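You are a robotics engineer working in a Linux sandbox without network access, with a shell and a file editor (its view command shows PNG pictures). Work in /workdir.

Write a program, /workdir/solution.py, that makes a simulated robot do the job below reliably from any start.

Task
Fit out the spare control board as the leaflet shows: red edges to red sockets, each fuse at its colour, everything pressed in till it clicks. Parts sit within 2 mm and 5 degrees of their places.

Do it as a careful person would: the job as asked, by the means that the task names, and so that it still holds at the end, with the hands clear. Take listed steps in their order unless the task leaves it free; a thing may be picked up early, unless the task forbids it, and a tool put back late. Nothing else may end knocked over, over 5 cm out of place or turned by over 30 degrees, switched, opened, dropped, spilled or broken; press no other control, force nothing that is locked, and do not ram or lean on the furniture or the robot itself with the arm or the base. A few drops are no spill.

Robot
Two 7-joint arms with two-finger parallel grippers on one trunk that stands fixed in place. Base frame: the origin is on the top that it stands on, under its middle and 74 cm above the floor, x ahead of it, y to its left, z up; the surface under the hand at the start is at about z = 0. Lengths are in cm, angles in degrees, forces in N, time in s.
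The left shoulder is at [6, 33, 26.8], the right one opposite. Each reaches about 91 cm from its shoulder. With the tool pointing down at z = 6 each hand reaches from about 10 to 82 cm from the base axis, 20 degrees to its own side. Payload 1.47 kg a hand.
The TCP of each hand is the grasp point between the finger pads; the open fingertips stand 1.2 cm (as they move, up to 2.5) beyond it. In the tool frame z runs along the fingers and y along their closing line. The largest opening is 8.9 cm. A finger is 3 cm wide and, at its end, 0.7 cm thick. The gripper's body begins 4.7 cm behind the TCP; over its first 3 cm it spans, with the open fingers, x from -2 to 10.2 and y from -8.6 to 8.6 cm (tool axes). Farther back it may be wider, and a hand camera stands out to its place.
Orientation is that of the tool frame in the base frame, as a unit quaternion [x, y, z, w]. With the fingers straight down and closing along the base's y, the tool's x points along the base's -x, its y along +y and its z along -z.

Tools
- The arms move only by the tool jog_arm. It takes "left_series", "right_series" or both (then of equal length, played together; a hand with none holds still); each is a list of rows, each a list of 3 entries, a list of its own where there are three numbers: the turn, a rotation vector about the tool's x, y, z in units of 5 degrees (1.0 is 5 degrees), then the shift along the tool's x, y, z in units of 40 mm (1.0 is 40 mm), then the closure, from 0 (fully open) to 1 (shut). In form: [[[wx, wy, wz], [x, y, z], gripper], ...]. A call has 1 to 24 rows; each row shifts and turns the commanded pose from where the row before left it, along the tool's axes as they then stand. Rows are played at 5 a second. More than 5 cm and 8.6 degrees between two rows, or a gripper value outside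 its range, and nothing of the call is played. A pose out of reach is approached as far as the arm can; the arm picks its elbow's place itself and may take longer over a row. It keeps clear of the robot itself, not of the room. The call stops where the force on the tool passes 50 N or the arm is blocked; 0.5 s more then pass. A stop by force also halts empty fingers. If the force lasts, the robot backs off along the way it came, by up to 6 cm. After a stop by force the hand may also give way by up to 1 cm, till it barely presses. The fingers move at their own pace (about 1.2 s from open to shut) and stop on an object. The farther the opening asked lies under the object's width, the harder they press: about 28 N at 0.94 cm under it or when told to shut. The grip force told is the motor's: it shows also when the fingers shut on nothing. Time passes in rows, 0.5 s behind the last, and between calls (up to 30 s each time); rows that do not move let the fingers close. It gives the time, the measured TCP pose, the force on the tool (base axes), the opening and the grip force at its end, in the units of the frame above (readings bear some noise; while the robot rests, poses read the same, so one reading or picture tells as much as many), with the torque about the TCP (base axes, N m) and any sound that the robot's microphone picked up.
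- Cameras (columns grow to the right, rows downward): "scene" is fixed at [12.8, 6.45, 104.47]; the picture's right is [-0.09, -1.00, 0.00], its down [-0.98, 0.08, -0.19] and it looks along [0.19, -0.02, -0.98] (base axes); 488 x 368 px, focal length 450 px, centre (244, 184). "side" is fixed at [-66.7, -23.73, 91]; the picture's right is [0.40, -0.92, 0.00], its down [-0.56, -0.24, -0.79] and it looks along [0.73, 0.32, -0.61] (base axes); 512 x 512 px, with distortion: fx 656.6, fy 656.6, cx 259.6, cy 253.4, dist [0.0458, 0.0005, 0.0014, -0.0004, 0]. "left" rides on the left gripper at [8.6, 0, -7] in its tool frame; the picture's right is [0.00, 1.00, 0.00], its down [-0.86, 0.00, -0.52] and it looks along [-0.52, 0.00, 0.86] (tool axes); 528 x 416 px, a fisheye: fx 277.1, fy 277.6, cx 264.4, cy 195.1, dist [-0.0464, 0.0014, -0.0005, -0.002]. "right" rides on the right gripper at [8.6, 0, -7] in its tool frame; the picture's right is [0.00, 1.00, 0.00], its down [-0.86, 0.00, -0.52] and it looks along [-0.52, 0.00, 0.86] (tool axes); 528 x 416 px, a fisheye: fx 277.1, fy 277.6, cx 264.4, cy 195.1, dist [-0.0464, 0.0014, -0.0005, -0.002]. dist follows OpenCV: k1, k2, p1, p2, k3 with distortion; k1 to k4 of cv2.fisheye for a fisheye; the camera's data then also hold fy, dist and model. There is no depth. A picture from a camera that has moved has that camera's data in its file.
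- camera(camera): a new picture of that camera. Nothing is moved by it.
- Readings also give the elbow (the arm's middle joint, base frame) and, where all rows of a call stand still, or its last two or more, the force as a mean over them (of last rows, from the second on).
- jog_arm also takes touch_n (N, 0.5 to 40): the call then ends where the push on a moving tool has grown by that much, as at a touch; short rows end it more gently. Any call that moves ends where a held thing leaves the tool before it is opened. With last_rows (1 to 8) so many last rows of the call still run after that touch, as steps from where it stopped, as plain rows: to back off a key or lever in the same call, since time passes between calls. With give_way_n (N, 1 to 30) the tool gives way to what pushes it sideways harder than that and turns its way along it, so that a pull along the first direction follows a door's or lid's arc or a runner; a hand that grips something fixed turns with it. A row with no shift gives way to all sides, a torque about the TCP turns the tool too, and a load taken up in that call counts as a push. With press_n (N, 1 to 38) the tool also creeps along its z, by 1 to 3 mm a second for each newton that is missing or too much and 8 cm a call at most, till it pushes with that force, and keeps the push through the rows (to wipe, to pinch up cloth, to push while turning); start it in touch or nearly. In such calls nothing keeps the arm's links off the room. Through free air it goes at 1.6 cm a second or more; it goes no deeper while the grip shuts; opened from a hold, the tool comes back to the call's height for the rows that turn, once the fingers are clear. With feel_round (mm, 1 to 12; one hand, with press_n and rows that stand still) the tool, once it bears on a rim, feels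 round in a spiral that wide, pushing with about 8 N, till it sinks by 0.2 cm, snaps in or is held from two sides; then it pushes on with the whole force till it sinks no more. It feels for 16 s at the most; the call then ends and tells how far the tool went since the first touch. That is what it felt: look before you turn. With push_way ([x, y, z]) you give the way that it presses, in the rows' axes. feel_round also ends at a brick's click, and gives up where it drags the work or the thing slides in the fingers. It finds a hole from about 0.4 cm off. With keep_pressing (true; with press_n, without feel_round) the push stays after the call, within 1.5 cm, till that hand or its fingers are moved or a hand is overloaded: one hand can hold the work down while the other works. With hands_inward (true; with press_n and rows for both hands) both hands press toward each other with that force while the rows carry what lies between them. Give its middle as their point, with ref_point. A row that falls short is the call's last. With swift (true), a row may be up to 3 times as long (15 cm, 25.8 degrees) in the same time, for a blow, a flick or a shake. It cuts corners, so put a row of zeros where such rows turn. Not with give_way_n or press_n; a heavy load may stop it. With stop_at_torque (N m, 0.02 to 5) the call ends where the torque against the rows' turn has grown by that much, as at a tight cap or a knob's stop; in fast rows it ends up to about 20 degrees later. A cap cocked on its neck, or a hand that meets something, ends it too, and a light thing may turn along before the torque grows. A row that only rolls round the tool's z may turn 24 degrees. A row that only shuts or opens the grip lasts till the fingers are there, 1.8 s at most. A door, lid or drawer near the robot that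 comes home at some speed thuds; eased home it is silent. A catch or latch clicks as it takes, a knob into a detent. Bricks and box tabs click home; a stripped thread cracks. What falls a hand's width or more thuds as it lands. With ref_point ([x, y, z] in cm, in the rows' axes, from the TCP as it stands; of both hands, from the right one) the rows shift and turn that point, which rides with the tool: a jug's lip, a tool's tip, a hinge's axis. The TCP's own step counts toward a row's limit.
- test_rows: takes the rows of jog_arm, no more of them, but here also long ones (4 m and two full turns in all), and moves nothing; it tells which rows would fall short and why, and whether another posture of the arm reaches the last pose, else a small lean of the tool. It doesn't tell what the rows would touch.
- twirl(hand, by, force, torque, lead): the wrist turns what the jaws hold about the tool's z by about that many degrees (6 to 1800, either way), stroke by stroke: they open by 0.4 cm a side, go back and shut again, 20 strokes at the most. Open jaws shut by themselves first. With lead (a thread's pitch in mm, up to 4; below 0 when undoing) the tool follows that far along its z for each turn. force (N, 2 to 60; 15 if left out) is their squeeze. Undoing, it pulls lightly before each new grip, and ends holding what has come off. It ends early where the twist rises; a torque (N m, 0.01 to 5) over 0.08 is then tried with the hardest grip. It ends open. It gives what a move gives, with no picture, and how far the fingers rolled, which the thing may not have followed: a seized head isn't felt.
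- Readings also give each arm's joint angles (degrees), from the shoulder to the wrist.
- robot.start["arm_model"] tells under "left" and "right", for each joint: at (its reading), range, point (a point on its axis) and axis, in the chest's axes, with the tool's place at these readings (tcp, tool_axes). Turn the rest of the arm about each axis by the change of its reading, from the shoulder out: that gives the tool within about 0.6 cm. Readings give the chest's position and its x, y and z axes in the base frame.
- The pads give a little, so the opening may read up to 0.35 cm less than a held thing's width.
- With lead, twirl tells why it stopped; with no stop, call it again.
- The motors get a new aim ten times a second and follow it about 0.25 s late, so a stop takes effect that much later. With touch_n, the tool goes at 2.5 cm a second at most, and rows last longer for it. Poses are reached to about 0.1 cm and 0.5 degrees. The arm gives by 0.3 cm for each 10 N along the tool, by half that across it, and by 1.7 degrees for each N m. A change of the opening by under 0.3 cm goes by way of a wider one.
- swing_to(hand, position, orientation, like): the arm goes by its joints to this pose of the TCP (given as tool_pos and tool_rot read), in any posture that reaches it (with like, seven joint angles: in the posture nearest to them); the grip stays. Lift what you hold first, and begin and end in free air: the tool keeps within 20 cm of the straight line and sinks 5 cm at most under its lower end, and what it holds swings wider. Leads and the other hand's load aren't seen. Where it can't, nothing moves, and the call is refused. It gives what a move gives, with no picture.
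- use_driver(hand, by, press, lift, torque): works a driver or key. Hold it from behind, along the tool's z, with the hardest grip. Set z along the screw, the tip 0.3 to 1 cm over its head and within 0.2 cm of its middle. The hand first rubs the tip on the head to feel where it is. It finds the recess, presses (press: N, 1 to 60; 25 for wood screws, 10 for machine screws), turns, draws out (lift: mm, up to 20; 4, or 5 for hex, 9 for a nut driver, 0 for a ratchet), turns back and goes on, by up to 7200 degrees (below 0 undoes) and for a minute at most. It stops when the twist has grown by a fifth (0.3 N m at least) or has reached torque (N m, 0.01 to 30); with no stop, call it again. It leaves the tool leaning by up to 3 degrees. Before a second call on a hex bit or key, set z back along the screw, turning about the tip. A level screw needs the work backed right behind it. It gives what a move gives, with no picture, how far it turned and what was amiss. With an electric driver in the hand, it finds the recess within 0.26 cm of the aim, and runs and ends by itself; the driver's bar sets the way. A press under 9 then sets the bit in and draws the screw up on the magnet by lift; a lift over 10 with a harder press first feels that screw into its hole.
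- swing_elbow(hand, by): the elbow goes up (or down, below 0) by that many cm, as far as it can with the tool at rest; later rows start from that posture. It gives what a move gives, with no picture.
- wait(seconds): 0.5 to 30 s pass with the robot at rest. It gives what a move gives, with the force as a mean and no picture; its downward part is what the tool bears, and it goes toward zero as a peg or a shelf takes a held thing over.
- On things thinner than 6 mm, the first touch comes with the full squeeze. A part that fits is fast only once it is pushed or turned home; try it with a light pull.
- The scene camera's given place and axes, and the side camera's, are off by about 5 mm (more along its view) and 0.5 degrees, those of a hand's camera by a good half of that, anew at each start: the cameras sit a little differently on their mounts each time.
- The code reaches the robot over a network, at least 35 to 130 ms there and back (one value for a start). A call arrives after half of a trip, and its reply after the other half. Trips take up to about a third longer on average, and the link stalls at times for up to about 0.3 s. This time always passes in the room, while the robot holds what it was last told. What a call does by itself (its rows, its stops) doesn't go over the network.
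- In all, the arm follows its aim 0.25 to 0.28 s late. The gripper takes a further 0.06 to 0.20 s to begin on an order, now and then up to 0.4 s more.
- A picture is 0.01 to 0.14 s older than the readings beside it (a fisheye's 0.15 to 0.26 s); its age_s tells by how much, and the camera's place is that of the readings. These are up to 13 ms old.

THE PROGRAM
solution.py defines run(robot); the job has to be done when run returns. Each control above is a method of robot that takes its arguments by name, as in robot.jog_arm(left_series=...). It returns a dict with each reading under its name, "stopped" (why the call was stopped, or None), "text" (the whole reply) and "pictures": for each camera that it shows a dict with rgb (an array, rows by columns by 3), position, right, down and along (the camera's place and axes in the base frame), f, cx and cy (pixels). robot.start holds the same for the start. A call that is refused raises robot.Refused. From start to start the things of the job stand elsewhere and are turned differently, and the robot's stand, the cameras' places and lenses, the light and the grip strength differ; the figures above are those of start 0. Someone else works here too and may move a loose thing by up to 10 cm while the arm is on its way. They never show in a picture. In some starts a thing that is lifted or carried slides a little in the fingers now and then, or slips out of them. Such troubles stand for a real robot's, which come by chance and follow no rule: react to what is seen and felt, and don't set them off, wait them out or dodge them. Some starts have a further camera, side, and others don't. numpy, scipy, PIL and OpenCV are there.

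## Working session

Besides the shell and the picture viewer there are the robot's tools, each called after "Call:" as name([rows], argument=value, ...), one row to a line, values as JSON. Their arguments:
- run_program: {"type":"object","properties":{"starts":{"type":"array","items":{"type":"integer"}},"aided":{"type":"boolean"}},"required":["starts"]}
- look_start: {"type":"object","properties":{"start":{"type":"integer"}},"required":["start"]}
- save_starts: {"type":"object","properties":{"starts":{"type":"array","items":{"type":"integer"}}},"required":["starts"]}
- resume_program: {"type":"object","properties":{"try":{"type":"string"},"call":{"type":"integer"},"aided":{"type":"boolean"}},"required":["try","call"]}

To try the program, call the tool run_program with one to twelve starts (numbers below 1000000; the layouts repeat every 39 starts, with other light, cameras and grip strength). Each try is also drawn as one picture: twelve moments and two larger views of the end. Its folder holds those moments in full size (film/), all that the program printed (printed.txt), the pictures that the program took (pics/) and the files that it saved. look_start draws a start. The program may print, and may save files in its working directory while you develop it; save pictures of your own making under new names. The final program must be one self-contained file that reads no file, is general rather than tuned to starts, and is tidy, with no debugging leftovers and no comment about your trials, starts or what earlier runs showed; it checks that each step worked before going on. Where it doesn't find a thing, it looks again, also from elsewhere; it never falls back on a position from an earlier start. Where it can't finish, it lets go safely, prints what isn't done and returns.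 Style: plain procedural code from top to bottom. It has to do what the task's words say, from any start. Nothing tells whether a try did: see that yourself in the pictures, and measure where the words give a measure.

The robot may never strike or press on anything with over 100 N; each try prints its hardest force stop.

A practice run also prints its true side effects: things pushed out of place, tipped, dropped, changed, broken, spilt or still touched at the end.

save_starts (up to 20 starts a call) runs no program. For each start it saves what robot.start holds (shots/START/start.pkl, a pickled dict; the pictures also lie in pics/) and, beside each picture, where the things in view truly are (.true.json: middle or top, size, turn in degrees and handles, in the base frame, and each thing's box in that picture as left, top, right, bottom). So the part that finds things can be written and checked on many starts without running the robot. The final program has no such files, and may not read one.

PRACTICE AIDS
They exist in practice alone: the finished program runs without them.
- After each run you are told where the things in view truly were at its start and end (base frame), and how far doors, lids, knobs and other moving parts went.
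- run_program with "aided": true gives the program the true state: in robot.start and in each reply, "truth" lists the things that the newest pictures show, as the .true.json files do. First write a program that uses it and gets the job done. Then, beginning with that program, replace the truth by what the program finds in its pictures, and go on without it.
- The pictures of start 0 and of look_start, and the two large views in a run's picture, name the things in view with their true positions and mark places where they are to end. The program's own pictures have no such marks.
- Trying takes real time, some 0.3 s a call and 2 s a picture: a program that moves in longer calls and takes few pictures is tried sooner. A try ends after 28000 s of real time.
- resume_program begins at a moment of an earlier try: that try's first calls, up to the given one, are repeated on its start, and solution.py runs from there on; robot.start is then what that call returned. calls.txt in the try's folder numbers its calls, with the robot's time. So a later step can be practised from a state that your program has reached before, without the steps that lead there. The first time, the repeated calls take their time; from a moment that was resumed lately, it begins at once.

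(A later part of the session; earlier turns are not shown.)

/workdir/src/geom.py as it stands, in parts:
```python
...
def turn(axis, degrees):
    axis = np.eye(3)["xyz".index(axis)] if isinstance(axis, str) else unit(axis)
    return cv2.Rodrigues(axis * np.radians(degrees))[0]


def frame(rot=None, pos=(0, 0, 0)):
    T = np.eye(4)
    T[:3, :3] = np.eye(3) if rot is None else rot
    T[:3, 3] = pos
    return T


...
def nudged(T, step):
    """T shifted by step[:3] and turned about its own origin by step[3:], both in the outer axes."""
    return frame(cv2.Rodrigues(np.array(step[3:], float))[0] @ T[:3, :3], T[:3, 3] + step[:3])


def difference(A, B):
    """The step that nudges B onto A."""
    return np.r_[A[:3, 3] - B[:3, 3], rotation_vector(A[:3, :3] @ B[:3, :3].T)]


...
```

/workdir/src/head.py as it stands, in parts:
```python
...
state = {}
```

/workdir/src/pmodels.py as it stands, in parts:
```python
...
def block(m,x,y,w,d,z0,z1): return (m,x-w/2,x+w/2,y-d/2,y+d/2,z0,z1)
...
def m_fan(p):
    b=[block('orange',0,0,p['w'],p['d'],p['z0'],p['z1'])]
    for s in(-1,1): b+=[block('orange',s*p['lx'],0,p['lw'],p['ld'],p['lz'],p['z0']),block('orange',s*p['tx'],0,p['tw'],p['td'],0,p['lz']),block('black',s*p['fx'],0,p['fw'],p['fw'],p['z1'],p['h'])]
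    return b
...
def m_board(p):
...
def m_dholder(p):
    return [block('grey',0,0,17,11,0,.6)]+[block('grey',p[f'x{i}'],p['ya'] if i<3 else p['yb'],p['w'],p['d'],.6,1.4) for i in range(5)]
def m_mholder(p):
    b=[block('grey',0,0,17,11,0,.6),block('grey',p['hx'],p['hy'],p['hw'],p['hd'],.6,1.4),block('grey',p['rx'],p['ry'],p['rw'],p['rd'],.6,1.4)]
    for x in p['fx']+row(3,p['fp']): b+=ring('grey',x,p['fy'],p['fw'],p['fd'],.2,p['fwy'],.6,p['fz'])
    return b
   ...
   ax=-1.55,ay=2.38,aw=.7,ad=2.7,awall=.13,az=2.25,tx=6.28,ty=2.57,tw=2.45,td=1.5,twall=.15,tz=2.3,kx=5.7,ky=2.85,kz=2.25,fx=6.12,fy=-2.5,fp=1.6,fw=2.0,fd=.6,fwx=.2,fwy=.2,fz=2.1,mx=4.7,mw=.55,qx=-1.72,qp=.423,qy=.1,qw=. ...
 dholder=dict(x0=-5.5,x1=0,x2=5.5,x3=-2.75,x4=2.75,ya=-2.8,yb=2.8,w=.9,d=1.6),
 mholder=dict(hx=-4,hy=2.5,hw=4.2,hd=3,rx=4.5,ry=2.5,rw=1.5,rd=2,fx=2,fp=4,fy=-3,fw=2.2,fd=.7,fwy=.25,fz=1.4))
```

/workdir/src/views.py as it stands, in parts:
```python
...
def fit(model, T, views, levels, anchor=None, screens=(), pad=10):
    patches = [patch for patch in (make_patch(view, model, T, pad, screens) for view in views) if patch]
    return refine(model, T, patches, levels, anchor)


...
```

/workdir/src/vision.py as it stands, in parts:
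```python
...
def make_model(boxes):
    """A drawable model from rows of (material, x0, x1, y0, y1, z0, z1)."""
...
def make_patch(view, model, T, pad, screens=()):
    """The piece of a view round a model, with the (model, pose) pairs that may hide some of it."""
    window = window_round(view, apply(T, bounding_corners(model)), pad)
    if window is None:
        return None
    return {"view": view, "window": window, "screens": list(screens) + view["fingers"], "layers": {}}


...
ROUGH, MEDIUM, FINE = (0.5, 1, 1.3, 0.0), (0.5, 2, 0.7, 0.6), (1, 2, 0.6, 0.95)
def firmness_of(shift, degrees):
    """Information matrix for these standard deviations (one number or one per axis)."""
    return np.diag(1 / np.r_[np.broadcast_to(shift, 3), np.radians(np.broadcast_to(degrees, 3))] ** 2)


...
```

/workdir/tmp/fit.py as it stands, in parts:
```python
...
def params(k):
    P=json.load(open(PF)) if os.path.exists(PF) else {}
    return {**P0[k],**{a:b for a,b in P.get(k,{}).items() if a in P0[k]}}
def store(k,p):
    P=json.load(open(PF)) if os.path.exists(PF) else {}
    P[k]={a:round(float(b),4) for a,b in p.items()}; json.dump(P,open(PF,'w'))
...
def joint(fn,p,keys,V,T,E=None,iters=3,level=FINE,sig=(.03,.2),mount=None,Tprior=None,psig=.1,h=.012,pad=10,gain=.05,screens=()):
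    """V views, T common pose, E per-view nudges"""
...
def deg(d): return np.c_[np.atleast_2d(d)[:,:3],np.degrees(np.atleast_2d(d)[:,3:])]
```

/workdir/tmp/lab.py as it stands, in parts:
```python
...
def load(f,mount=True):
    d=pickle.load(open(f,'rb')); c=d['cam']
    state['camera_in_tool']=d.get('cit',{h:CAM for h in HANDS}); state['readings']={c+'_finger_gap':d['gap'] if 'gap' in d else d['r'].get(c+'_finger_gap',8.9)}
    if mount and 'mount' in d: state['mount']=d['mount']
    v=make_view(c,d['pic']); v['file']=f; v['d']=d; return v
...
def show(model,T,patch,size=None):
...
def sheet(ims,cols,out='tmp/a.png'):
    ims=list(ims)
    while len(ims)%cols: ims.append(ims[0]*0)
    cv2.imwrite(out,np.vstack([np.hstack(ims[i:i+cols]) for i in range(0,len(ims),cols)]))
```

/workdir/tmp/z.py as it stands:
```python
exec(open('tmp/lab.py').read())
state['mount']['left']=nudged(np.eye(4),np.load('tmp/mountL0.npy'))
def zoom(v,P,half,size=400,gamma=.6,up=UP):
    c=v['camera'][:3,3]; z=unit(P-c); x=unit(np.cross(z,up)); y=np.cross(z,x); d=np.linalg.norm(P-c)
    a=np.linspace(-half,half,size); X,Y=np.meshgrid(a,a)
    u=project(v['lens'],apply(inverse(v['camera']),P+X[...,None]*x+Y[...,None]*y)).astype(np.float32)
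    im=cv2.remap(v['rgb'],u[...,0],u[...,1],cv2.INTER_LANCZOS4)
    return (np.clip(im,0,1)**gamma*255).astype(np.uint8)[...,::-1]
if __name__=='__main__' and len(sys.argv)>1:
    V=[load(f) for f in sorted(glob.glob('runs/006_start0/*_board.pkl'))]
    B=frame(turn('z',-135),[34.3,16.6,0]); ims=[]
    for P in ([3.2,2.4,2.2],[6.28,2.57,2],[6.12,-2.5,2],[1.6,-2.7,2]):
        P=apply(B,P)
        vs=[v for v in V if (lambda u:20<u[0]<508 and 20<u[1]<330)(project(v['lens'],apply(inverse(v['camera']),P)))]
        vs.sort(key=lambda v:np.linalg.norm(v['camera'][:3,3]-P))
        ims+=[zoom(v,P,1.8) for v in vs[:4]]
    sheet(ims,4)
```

View /workdir/tmp/a.png

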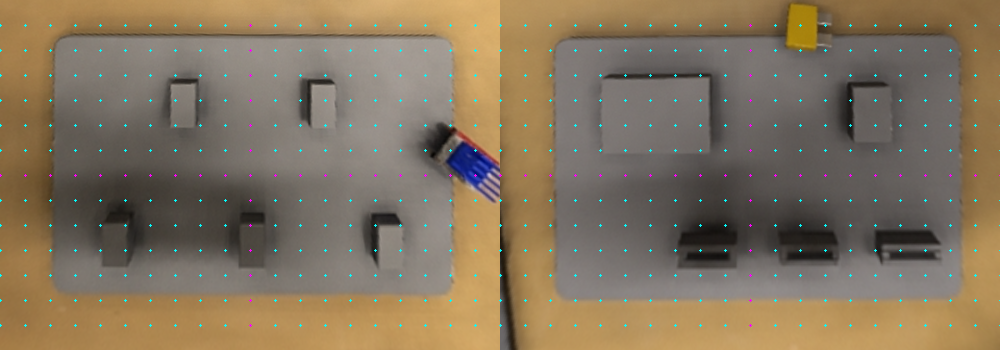

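```bash
cd /workdir && python - <<'E'
s=open('src/pmodels.py').read()
s=s.replace("mholder=dict(hx=-4,hy=2.5,hw=4.2,hd=3,rx=4.5,ry=2.5,rw=1.5,rd=2,fx=2,fp=4,fy=-3,fw=2.2,fd=.7,fwy=.25,fz=1.4))","mholder=dict(hx=-3.8,hy=2.4,hw=4.3,hd=3,rx=4.8,ry=2.4,rw=1.5,rd=2.2,fx=2.3,fp=4,fy=-3.2,fw=2.3,fd=.7,fwy=.25,fz=1.4,bz=1.3,pz=.6))")
s=s.replace("w=.9,d=1.6)","w=1.0,d=1.8,bz=1.3,pz=.6)").replace("17,11,0,.6)","17,11,0,p['pz'])").replace("p['d'],.6,1.4)","p['d'],.5,p['bz'])").replace("p['hd'],.6,1.4)","p['hd'],.5,p['bz'])").replace("p['rd'],.6,1.4)","p['rd'],.5,p['bz'])").replace("p['fwy'],.6,","p['fwy'],.5,")
s=s.replace("block('black',s*p['fx'],0,p['fw'],p['fw'],p['z1'],p['h'])]","block('black',s*p['fx'],0,p['fw'],p['fw'],p['z1'],p['h'])]")
open('src/pmodels.py','w').write(s)
E
python tmp/f5.py 4 fan dholder mholder 2>&1 | grep -v "^[0-9] cost"; cp tmp/a.png tmp/b.png;  cp tmp/params.json tmp/params_keep.json; python tmp/f5.py 4 driver terminal host 2>&1 | grep -v "^[0-9] cost"
```

```text
w=11.850(-0.05,0.015) d=4.183(-0.02,0.010) z0=2.763(+0.06,0.010) z1=2.985(-0.01,0.007) lx=5.608(+0.01,0.016) lw=0.594(-0.11,0.018) ld=4.156(+0.06,0.021) lz=0.648(-0.05,0.029) tx=5.696(+0.10,0.059) tw=0.209(-0.09,0.080) td=2.272(-0.03,0.081) fx=2.582(+0.08,0.004) fw=3.996(-0.00,0.005) h=3.982(-0.02,0.006)
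w=11.873(+0.02,0.004) d=4.168(-0.01,0.003) z0=2.727(-0.04,0.003) z1=2.975(-0.01,0.002) lx=5.617(+0.01,0.005) lw=0.529(-0.07,0.006) ld=4.189(+0.03,0.007) lz=0.597(-0.05,0.009) tx=5.701(+0.00,0.029) tw=0.067(-0.14,0.045) td=2.390(+0.12,0.044) fx=2.603(+0.02,0.001) fw=3.974(-0.02,0.002) h=3.970(-0.01,0.002)
fan [[-0.003  0.029  0.007 -0.007  0.065  0.031]] E rms [0.023 0.053 0.04  0.159 0.143 0.077]
x0=-5.511(-0.01,0.024) x1=-0.006(-0.01,0.022) x2=5.512(+0.01,0.019) x3=-2.798(-0.05,0.020) x4=2.786(+0.04,0.019) ya=-2.790(+0.01,0.015) yb=2.793(-0.01,0.017) w=1.071(+0.07,0.017) d=1.809(+0.01,0.018) bz=1.437(+0.14,0.023) pz=0.477(-0.12,0.016)
x0=-5.535(-0.02,0.009) x1=0.003(+0.01,0.009) x2=5.530(+0.02,0.007) x3=-2.806(-0.01,0.008) x4=2.816(+0.03,0.007) ya=-2.815(-0.03,0.005) yb=2.793(-0.00,0.005) w=1.018(-0.05,0.006) d=1.786(-0.02,0.006) bz=1.300(-0.14,0.007) pz=0.441(-0.04,0.006)
dholder [[-0.118 -0.058  0.002 -0.066  0.086 -0.116]] E rms [0.03  0.019 0.021 0.044 0.055 0.089]
hx=-3.833(-0.03,0.021) hy=2.411(+0.01,0.013) hw=4.366(+0.07,0.031) hd=3.023(+0.02,0.020) rx=4.766(-0.03,0.020) ry=2.402(+0.00,0.018) rw=1.570(+0.07,0.030) rd=2.213(+0.01,0.027) fx=2.234(-0.07,0.018) fp=4.047(+0.05,0.016) fy=-3.136(+0.06,0.010) fw=2.299(-0.00,0.022) fd=0.826(+0.13,0.014) fwy=0.235(-0.01,0.013) fz=1.479(+0.08,0.020) bz=1.470(+0.17,0.027) pz=0.455(-0.14,0.016)
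hx=-3.858(-0.03,0.008) hy=2.477(+0.07,0.005) hw=4.320(-0.05,0.011) hd=3.014(-0.01,0.008) rx=4.768(+0.00,0.008) ry=2.467(+0.07,0.006) rw=1.547(-0.02,0.010) rd=2.192(-0.02,0.011) fx=2.213(-0.02,0.006) fp=4.043(-0.00,0.006) fy=-3.079(+0.06,0.004) fw=2.284(-0.02,0.007) fd=0.810(-0.02,0.005) fwy=0.247(+0.01,0.004) fz=1.408(-0.07,0.006) bz=1.334(-0.14,0.009) pz=0.332(-0.12,0.007)
mholder [[ 0.124  0.043  0.    -0.13  -0.071  0.481]] E rms [0.026 0.024 0.045 0.092 0.103 0.084]
zh=0.597(-0.00,0.018) zp=0.846(-0.00,0.012) zt=0.996(-0.01,0.011) pw=0.036(-0.02,0.009) w=1.499(-0.02,0.021) d=2.012(-0.02,0.021) rx=-0.551(+0.01,0.024) zf=1.306(+0.01,0.017) hw=1.100(-0.00,0.009) hd=1.377(-0.02,0.008) ft=0.100(+0.00,0.007) h=2.175(-0.03,0.009)
zh=0.589(-0.01,0.005) zp=0.841(-0.00,0.003) zt=1.000(+0.00,0.003) pw=0.025(-0.01,0.004) w=1.504(+0.00,0.006) d=2.022(+0.01,0.006) rx=-0.560(-0.01,0.005) zf=1.280(-0.03,0.005) hw=1.092(-0.01,0.002) hd=1.381(+0.00,0.003) ft=0.094(-0.01,0.002) h=2.174(-0.00,0.003)
driver [[-0.038 -0.042 -0.018  0.052  0.053  0.005]] E rms [0.038 0.059 0.024 0.055 0.113 0.092]
w=2.255(-0.05,0.011) d=1.268(-0.03,0.007) z=0.930(-0.02,0.019) h=2.251(-0.05,0.009) pw=2.072(-0.03,0.025) pd=0.970(+0.01,0.020) nx=-0.484(+0.06,0.080) ny=0.166(-0.00,0.070) hw=0.316(-0.01,0.033) h0=1.218(+0.10,0.034) h1=1.695(+0.07,0.022) pitch=0.511(+0.00,0.010) sy=0.092(-0.03,0.013) sw=0.260(-0.01,0.017)
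w=2.276(+0.02,0.004) d=1.281(+0.01,0.003) z=0.905(-0.02,0.007) h=2.228(-0.02,0.002) pw=2.100(+0.03,0.009) pd=0.971(+0.00,0.008) nx=-0.501(-0.02,0.050) ny=0.171(+0.00,0.039) hw=0.337(+0.02,0.006) h0=1.239(+0.02,0.008) h1=1.724(+0.03,0.008) pitch=0.513(+0.00,0.002) sy=0.099(+0.01,0.004) sw=0.243(-0.02,0.004)
terminal [[ 0.005  0.07  -0.037  0.021  0.008  0.055]] E rms [0.087 0.068 0.072 0.087 0.096 0.106]
hx=2.289(+0.00,0.013) zh=0.600(+0.00,0.100) zp=0.871(+0.02,0.011) zt=1.027(+0.02,0.010) w=5.498(-0.00,0.019) d=3.939(-0.06,0.016) rx=-2.429(+0.02,0.011) cx=-0.002(-0.00,0.006) hw=3.394(-0.01,0.007) hd=3.013(+0.01,0.011) zf=1.298(-0.00,0.015) ft=0.070(-0.03,0.005) h=2.101(+0.00,0.007)
hx=2.278(-0.01,0.004) zh=0.600(+0.00,0.100) zp=0.868(-0.00,0.003) zt=1.011(-0.02,0.003) w=5.487(-0.01,0.006) d=3.962(+0.02,0.005) rx=-2.430(-0.00,0.004) cx=-0.003(-0.00,0.001) hw=3.393(-0.00,0.002) hd=2.990(-0.02,0.004) zf=1.311(+0.01,0.004) ft=0.090(+0.02,0.001) h=2.108(+0.01,0.002)
host [[-0.005  0.017 -0.015 -0.107  0.075 -0.436]] E rms [0.044 0.03  0.048 0.202 0.106 0.086]
```

View /workdir/tmp/b.png

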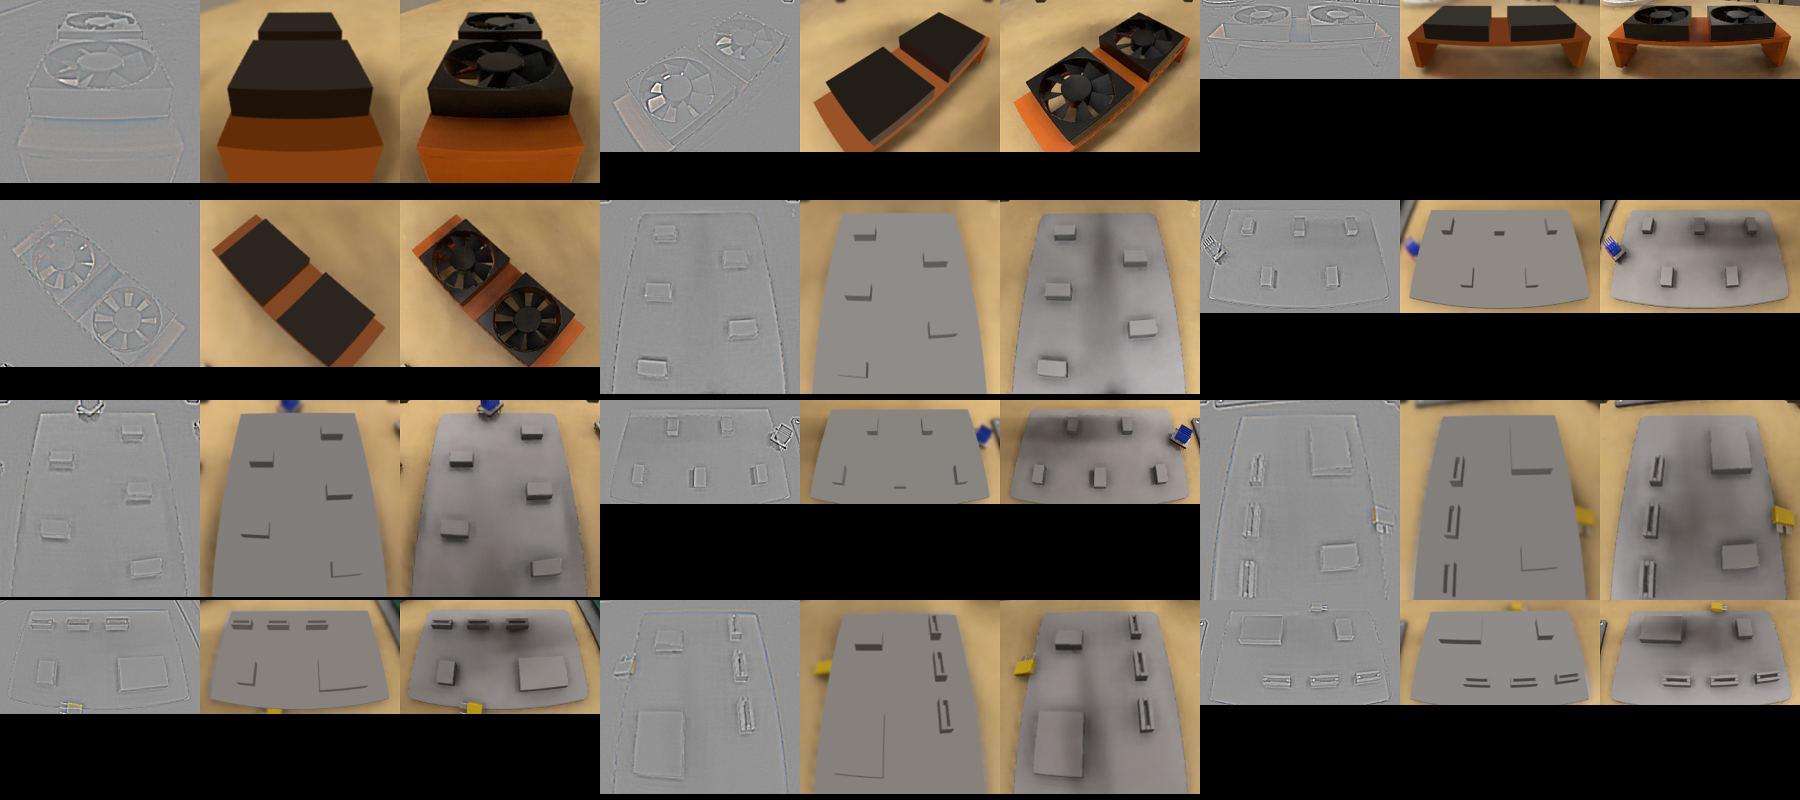

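```bash
cd /workdir && cat > tmp/f2.py <<'E'
exec(open('tmp/fit.py').read())
T,E,state['mount']=pickle.load(open('tmp/board.pkl','rb'))
V=[load(f) for f in sorted(glob.glob('runs/006_start0/*_board.pkl'))]
B=frame(turn('z',-135),[34.3,16.6,0]); p=params('board')
pr=(B,firmness_of([5,5,.001],[.01,.01,5]))
p,T,E=joint(m_board,p,[],V,T,None,4,MEDIUM,mount='left',Tprior=pr,sig=(.05,.15))
keys=[k for k in p if k not in('z','dp','pz','rib','qw','qd','cw','cd','kz','mw','fwx','ky','kx')]
p,T,E=joint(m_board,p,keys,V,T,E,3,FINE,mount='left',Tprior=pr,h=.015,sig=(.05,.15))
print(deg(difference(T,B)),deg(difference(state['mount']['left'],np.eye(4)))); print(deg(E).std(0))
store('board',p); pickle.dump((T,E,state['mount']),open('tmp/board2.pkl','wb'))
m=make_model(m_board(p)); sheet([show(m,nudged(T,E[i]),make_patch(V[i],m,T,10),560)[:360] for i in(0,6,12)],1)
E
python tmp/f2.py
```

```text
0 cost 109062 plain 149417 maxd 0.000
1 cost 101913 plain 150830 maxd 0.000
2 cost 99847 plain 150795 maxd 0.000
3 cost 99441 plain 150885 maxd 0.000
0 cost 292952 plain 348533 maxd 0.037
1 cost 272550 plain 348894 maxd 0.034
2 cost 268141 plain 349384 maxd 0.032
zs=2.379(-0.03,0.003) pw=18.830(-0.10,0.015) pd=13.104(-0.04,0.005) ply=-0.015(-0.01,0.003) w=16.414(+0.01,0.009) d=10.417(+0.02,0.006) sd=0.135(+0.02,0.004) sw=0.390(-0.04,0.002) wall=0.077(-0.02,0.002) ribz=0.073(-0.01,0.004) dx=-1.539(-0.01,0.002) dy=2.488(+0.01,0.003) cy=0.842(+0.03,0.007) hx=-3.943(+0.00,0.003) hs=2.298(+0.00,0.003) hy=-2.614(+0.01,0.004) rx=1.657(-0.00,0.004) rs=0.889(+0.01,0.003) ry=-2.617(+0.01,0.004) ax=-1.538(-0.01,0.004) ay=2.486(+0.01,0.007) aw=0.707(-0.02,0.008) ad=2.782(-0.00,0.012) awall=0.130(-0.06,0.006) az=2.184(-0.02,0.008) tx=6.253(-0.02,0.005) ty=2.681(+0.02,0.004) tw=2.487(-0.01,0.007) td=1.372(-0.05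,0.006) twall=0.108(-0.06,0.005) tz=2.481(+0.01,0.005) fx=6.151(-0.02,0.007) fy=-2.415(+0.02,0.004) fp=1.602(+0.00,0.003) fw=2.051(-0.03,0.011) fd=0.652(+0.02,0.007) fwy=0.193(-0.01,0.007) fz=2.386(+0.02,0.008) mx=4.743(-0.00,0.006) qx=-1.711(+0.01,0.003) qp=0.419(-0.00,0.001) qy=0.242(+0.03,0.004) as=5.640(-0.01,0.004)
[[-0.019  0.075 -0.     0.     0.01  -0.207]] [[ 0.051  0.106 -0.132 -0.425 -0.107  0.442]]
[0.04  0.03  0.038 0.126 0.083 0.069]
```

View /workdir/tmp/a.png

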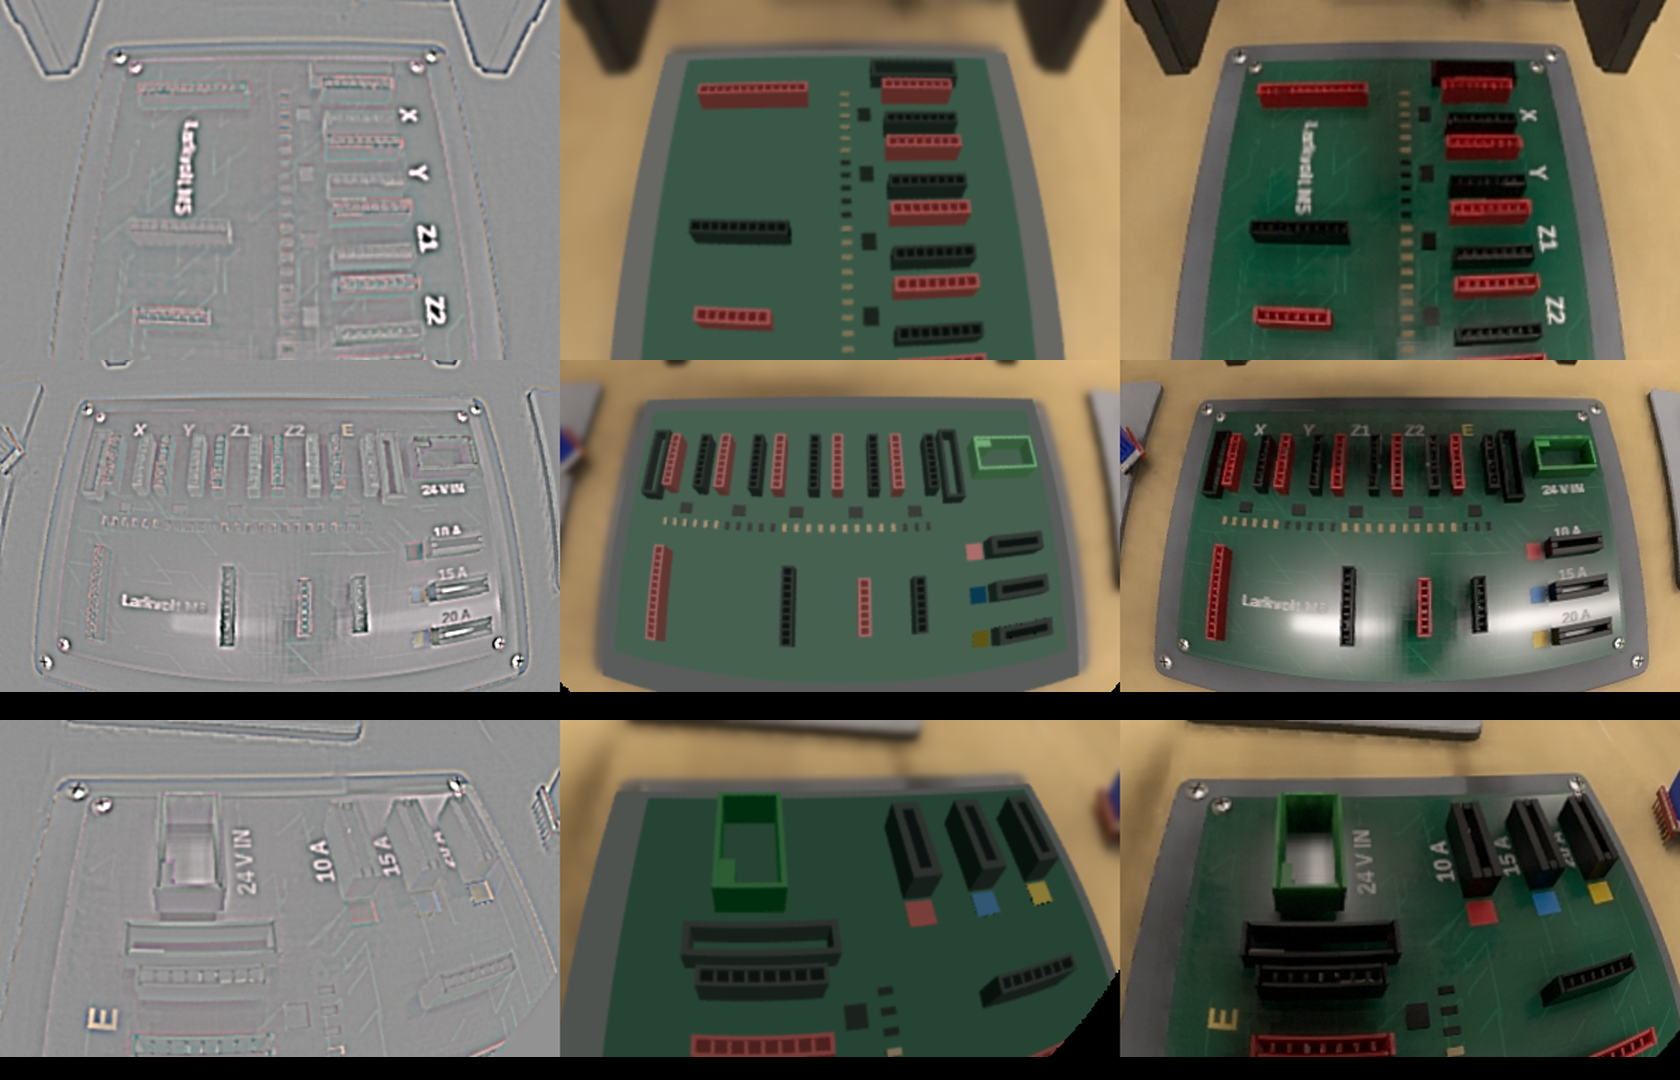

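```bash
cd /workdir && python - <<'E'
import cv2,numpy as np,pickle
ims=[]
for s in range(0,39):
    d=pickle.load(open(f'shots/{s}/start.pkl','rb'))
    im=np.hstack([cv2.resize(d['pictures'][h]['rgb'][...,::-1],(198,156),interpolation=cv2.INTER_AREA) for h in('left','right')])
    im=cv2.copyMakeBorder(im,0,3,0,4,0); cv2.putText(im,str(s),(2,14),0,.5,(0,255,255),2); ims.append(im)
ims.append(ims[0]*0)
cv2.imwrite('tmp/a.png',np.vstack([np.hstack(ims[i:i+4]) for i in range(0,40,4)]))
T=pickle.load(open('tmp/truth.pkl','rb'))
for s in range(39):
    d=pickle.load(open(f'shots/{s}/start.pkl','rb')); th=T[s]; th=th.values() if isinstance(th,dict) else th
    L=[t for t in th if t['name']=='leaflet']
    if not L: print(s,'none'); continue
    L=L[0]; a=np.radians(L['yaw']); R=np.array([[np.cos(a),np.sin(a)],[-np.sin(a),np.cos(a)]])
    print(s,int(L['yaw']),*[(np.r_[R@(np.array(d[h+'_tool_pos'][:2])-L['centre'][:2]),d[h+'_tool_pos'][2]]).round().astype(int) for h in('left','right')],end=' | ')
E
```

```text
0 -135 [-23 -41  26] [ 11 -13  32] | 1 -142 [-22 -41  28] [ 3 -5 33] | 2 -135 [-10 -30  30] [15 -7 29] | 3 -90 [-30 -17  32] [ 16 -10  25] | 4 -136 [-26 -43  29] [ 8 -5 34] | 5 -136 [-15 -39  33] [  8 -11  33] | 6 -135 [-28 -36  28] [ 13 -12  27] | 7 -90 [-30 -22  34] [ 16 -18  32] | 8 -90 [-25 -24  33] [ 16 -11  26] | 9 -90 [-31 -20  25] [ 14 -17  28] | 10 -90 [-26 -18  28] [ 18 -16  25] | 11 -134 [-14 -37  25] [17 -3 29] | 12 -90 [-27  -4  27] [17 -9 29] | 13 -134 [-28 -41  35] [-1 -5 25] | 14 -135 [-28 -36  25] [ 10 -12  31] | 15 -90 [-31 -21  25] [ 17 -11  29] | 16 -90 [-32 -17  33] [  8 -24  28] | 17 -129 [-34 -41  33] [ 4 -6 26] | 18 -90 [-28 -26  32] [ 16 -17  28] | 19 -89 [-16 -12  27] [ 21 -16  27] | 20 -90 [-26 -17  31] [ 17 -19  28] | 21 -140 [  0 -32  35] [16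 -2 26] | 22 -135 [-12 -35  35] [ 10 -11  32] | 23 -135 [-20 -46  31] [  5 -20  28] | 24 -92 [ -5 -30  35] [ 24 -23  34] | 25 -135 [-33 -45  32] [ -4 -19  32] | 26 -131 [-25 -51  35] [  5 -12  27] | 27 -136 [-16 -45  35] [ 9 -8 25] | 28 -90 [-30 -26  35] [ 13 -24  34] | 29 -92 [ -9 -17  29] [ 38 -17  27] | 30 -90 [-20 -28  34] [ 10 -17  24] | 31 -92 [-23 -22  33] [ 18 -24  32] | 32 -135 [-37 -52  33] [ -9 -13  25] | 33 -90 [-26 -24  31] [ 16 -17  32] | 34 -137 [-14 -36  27] [ 9 -6 25] | 35 -134 [-22 -43  34] [  3 -11  28] | 36 -135 [-30 -72  35] [ 6 -8 25] | 37 -91 [-15 -29  35] [ 20 -23  31] | 38 -92 [-30 -24  34] [  9 -15  31] | 
```

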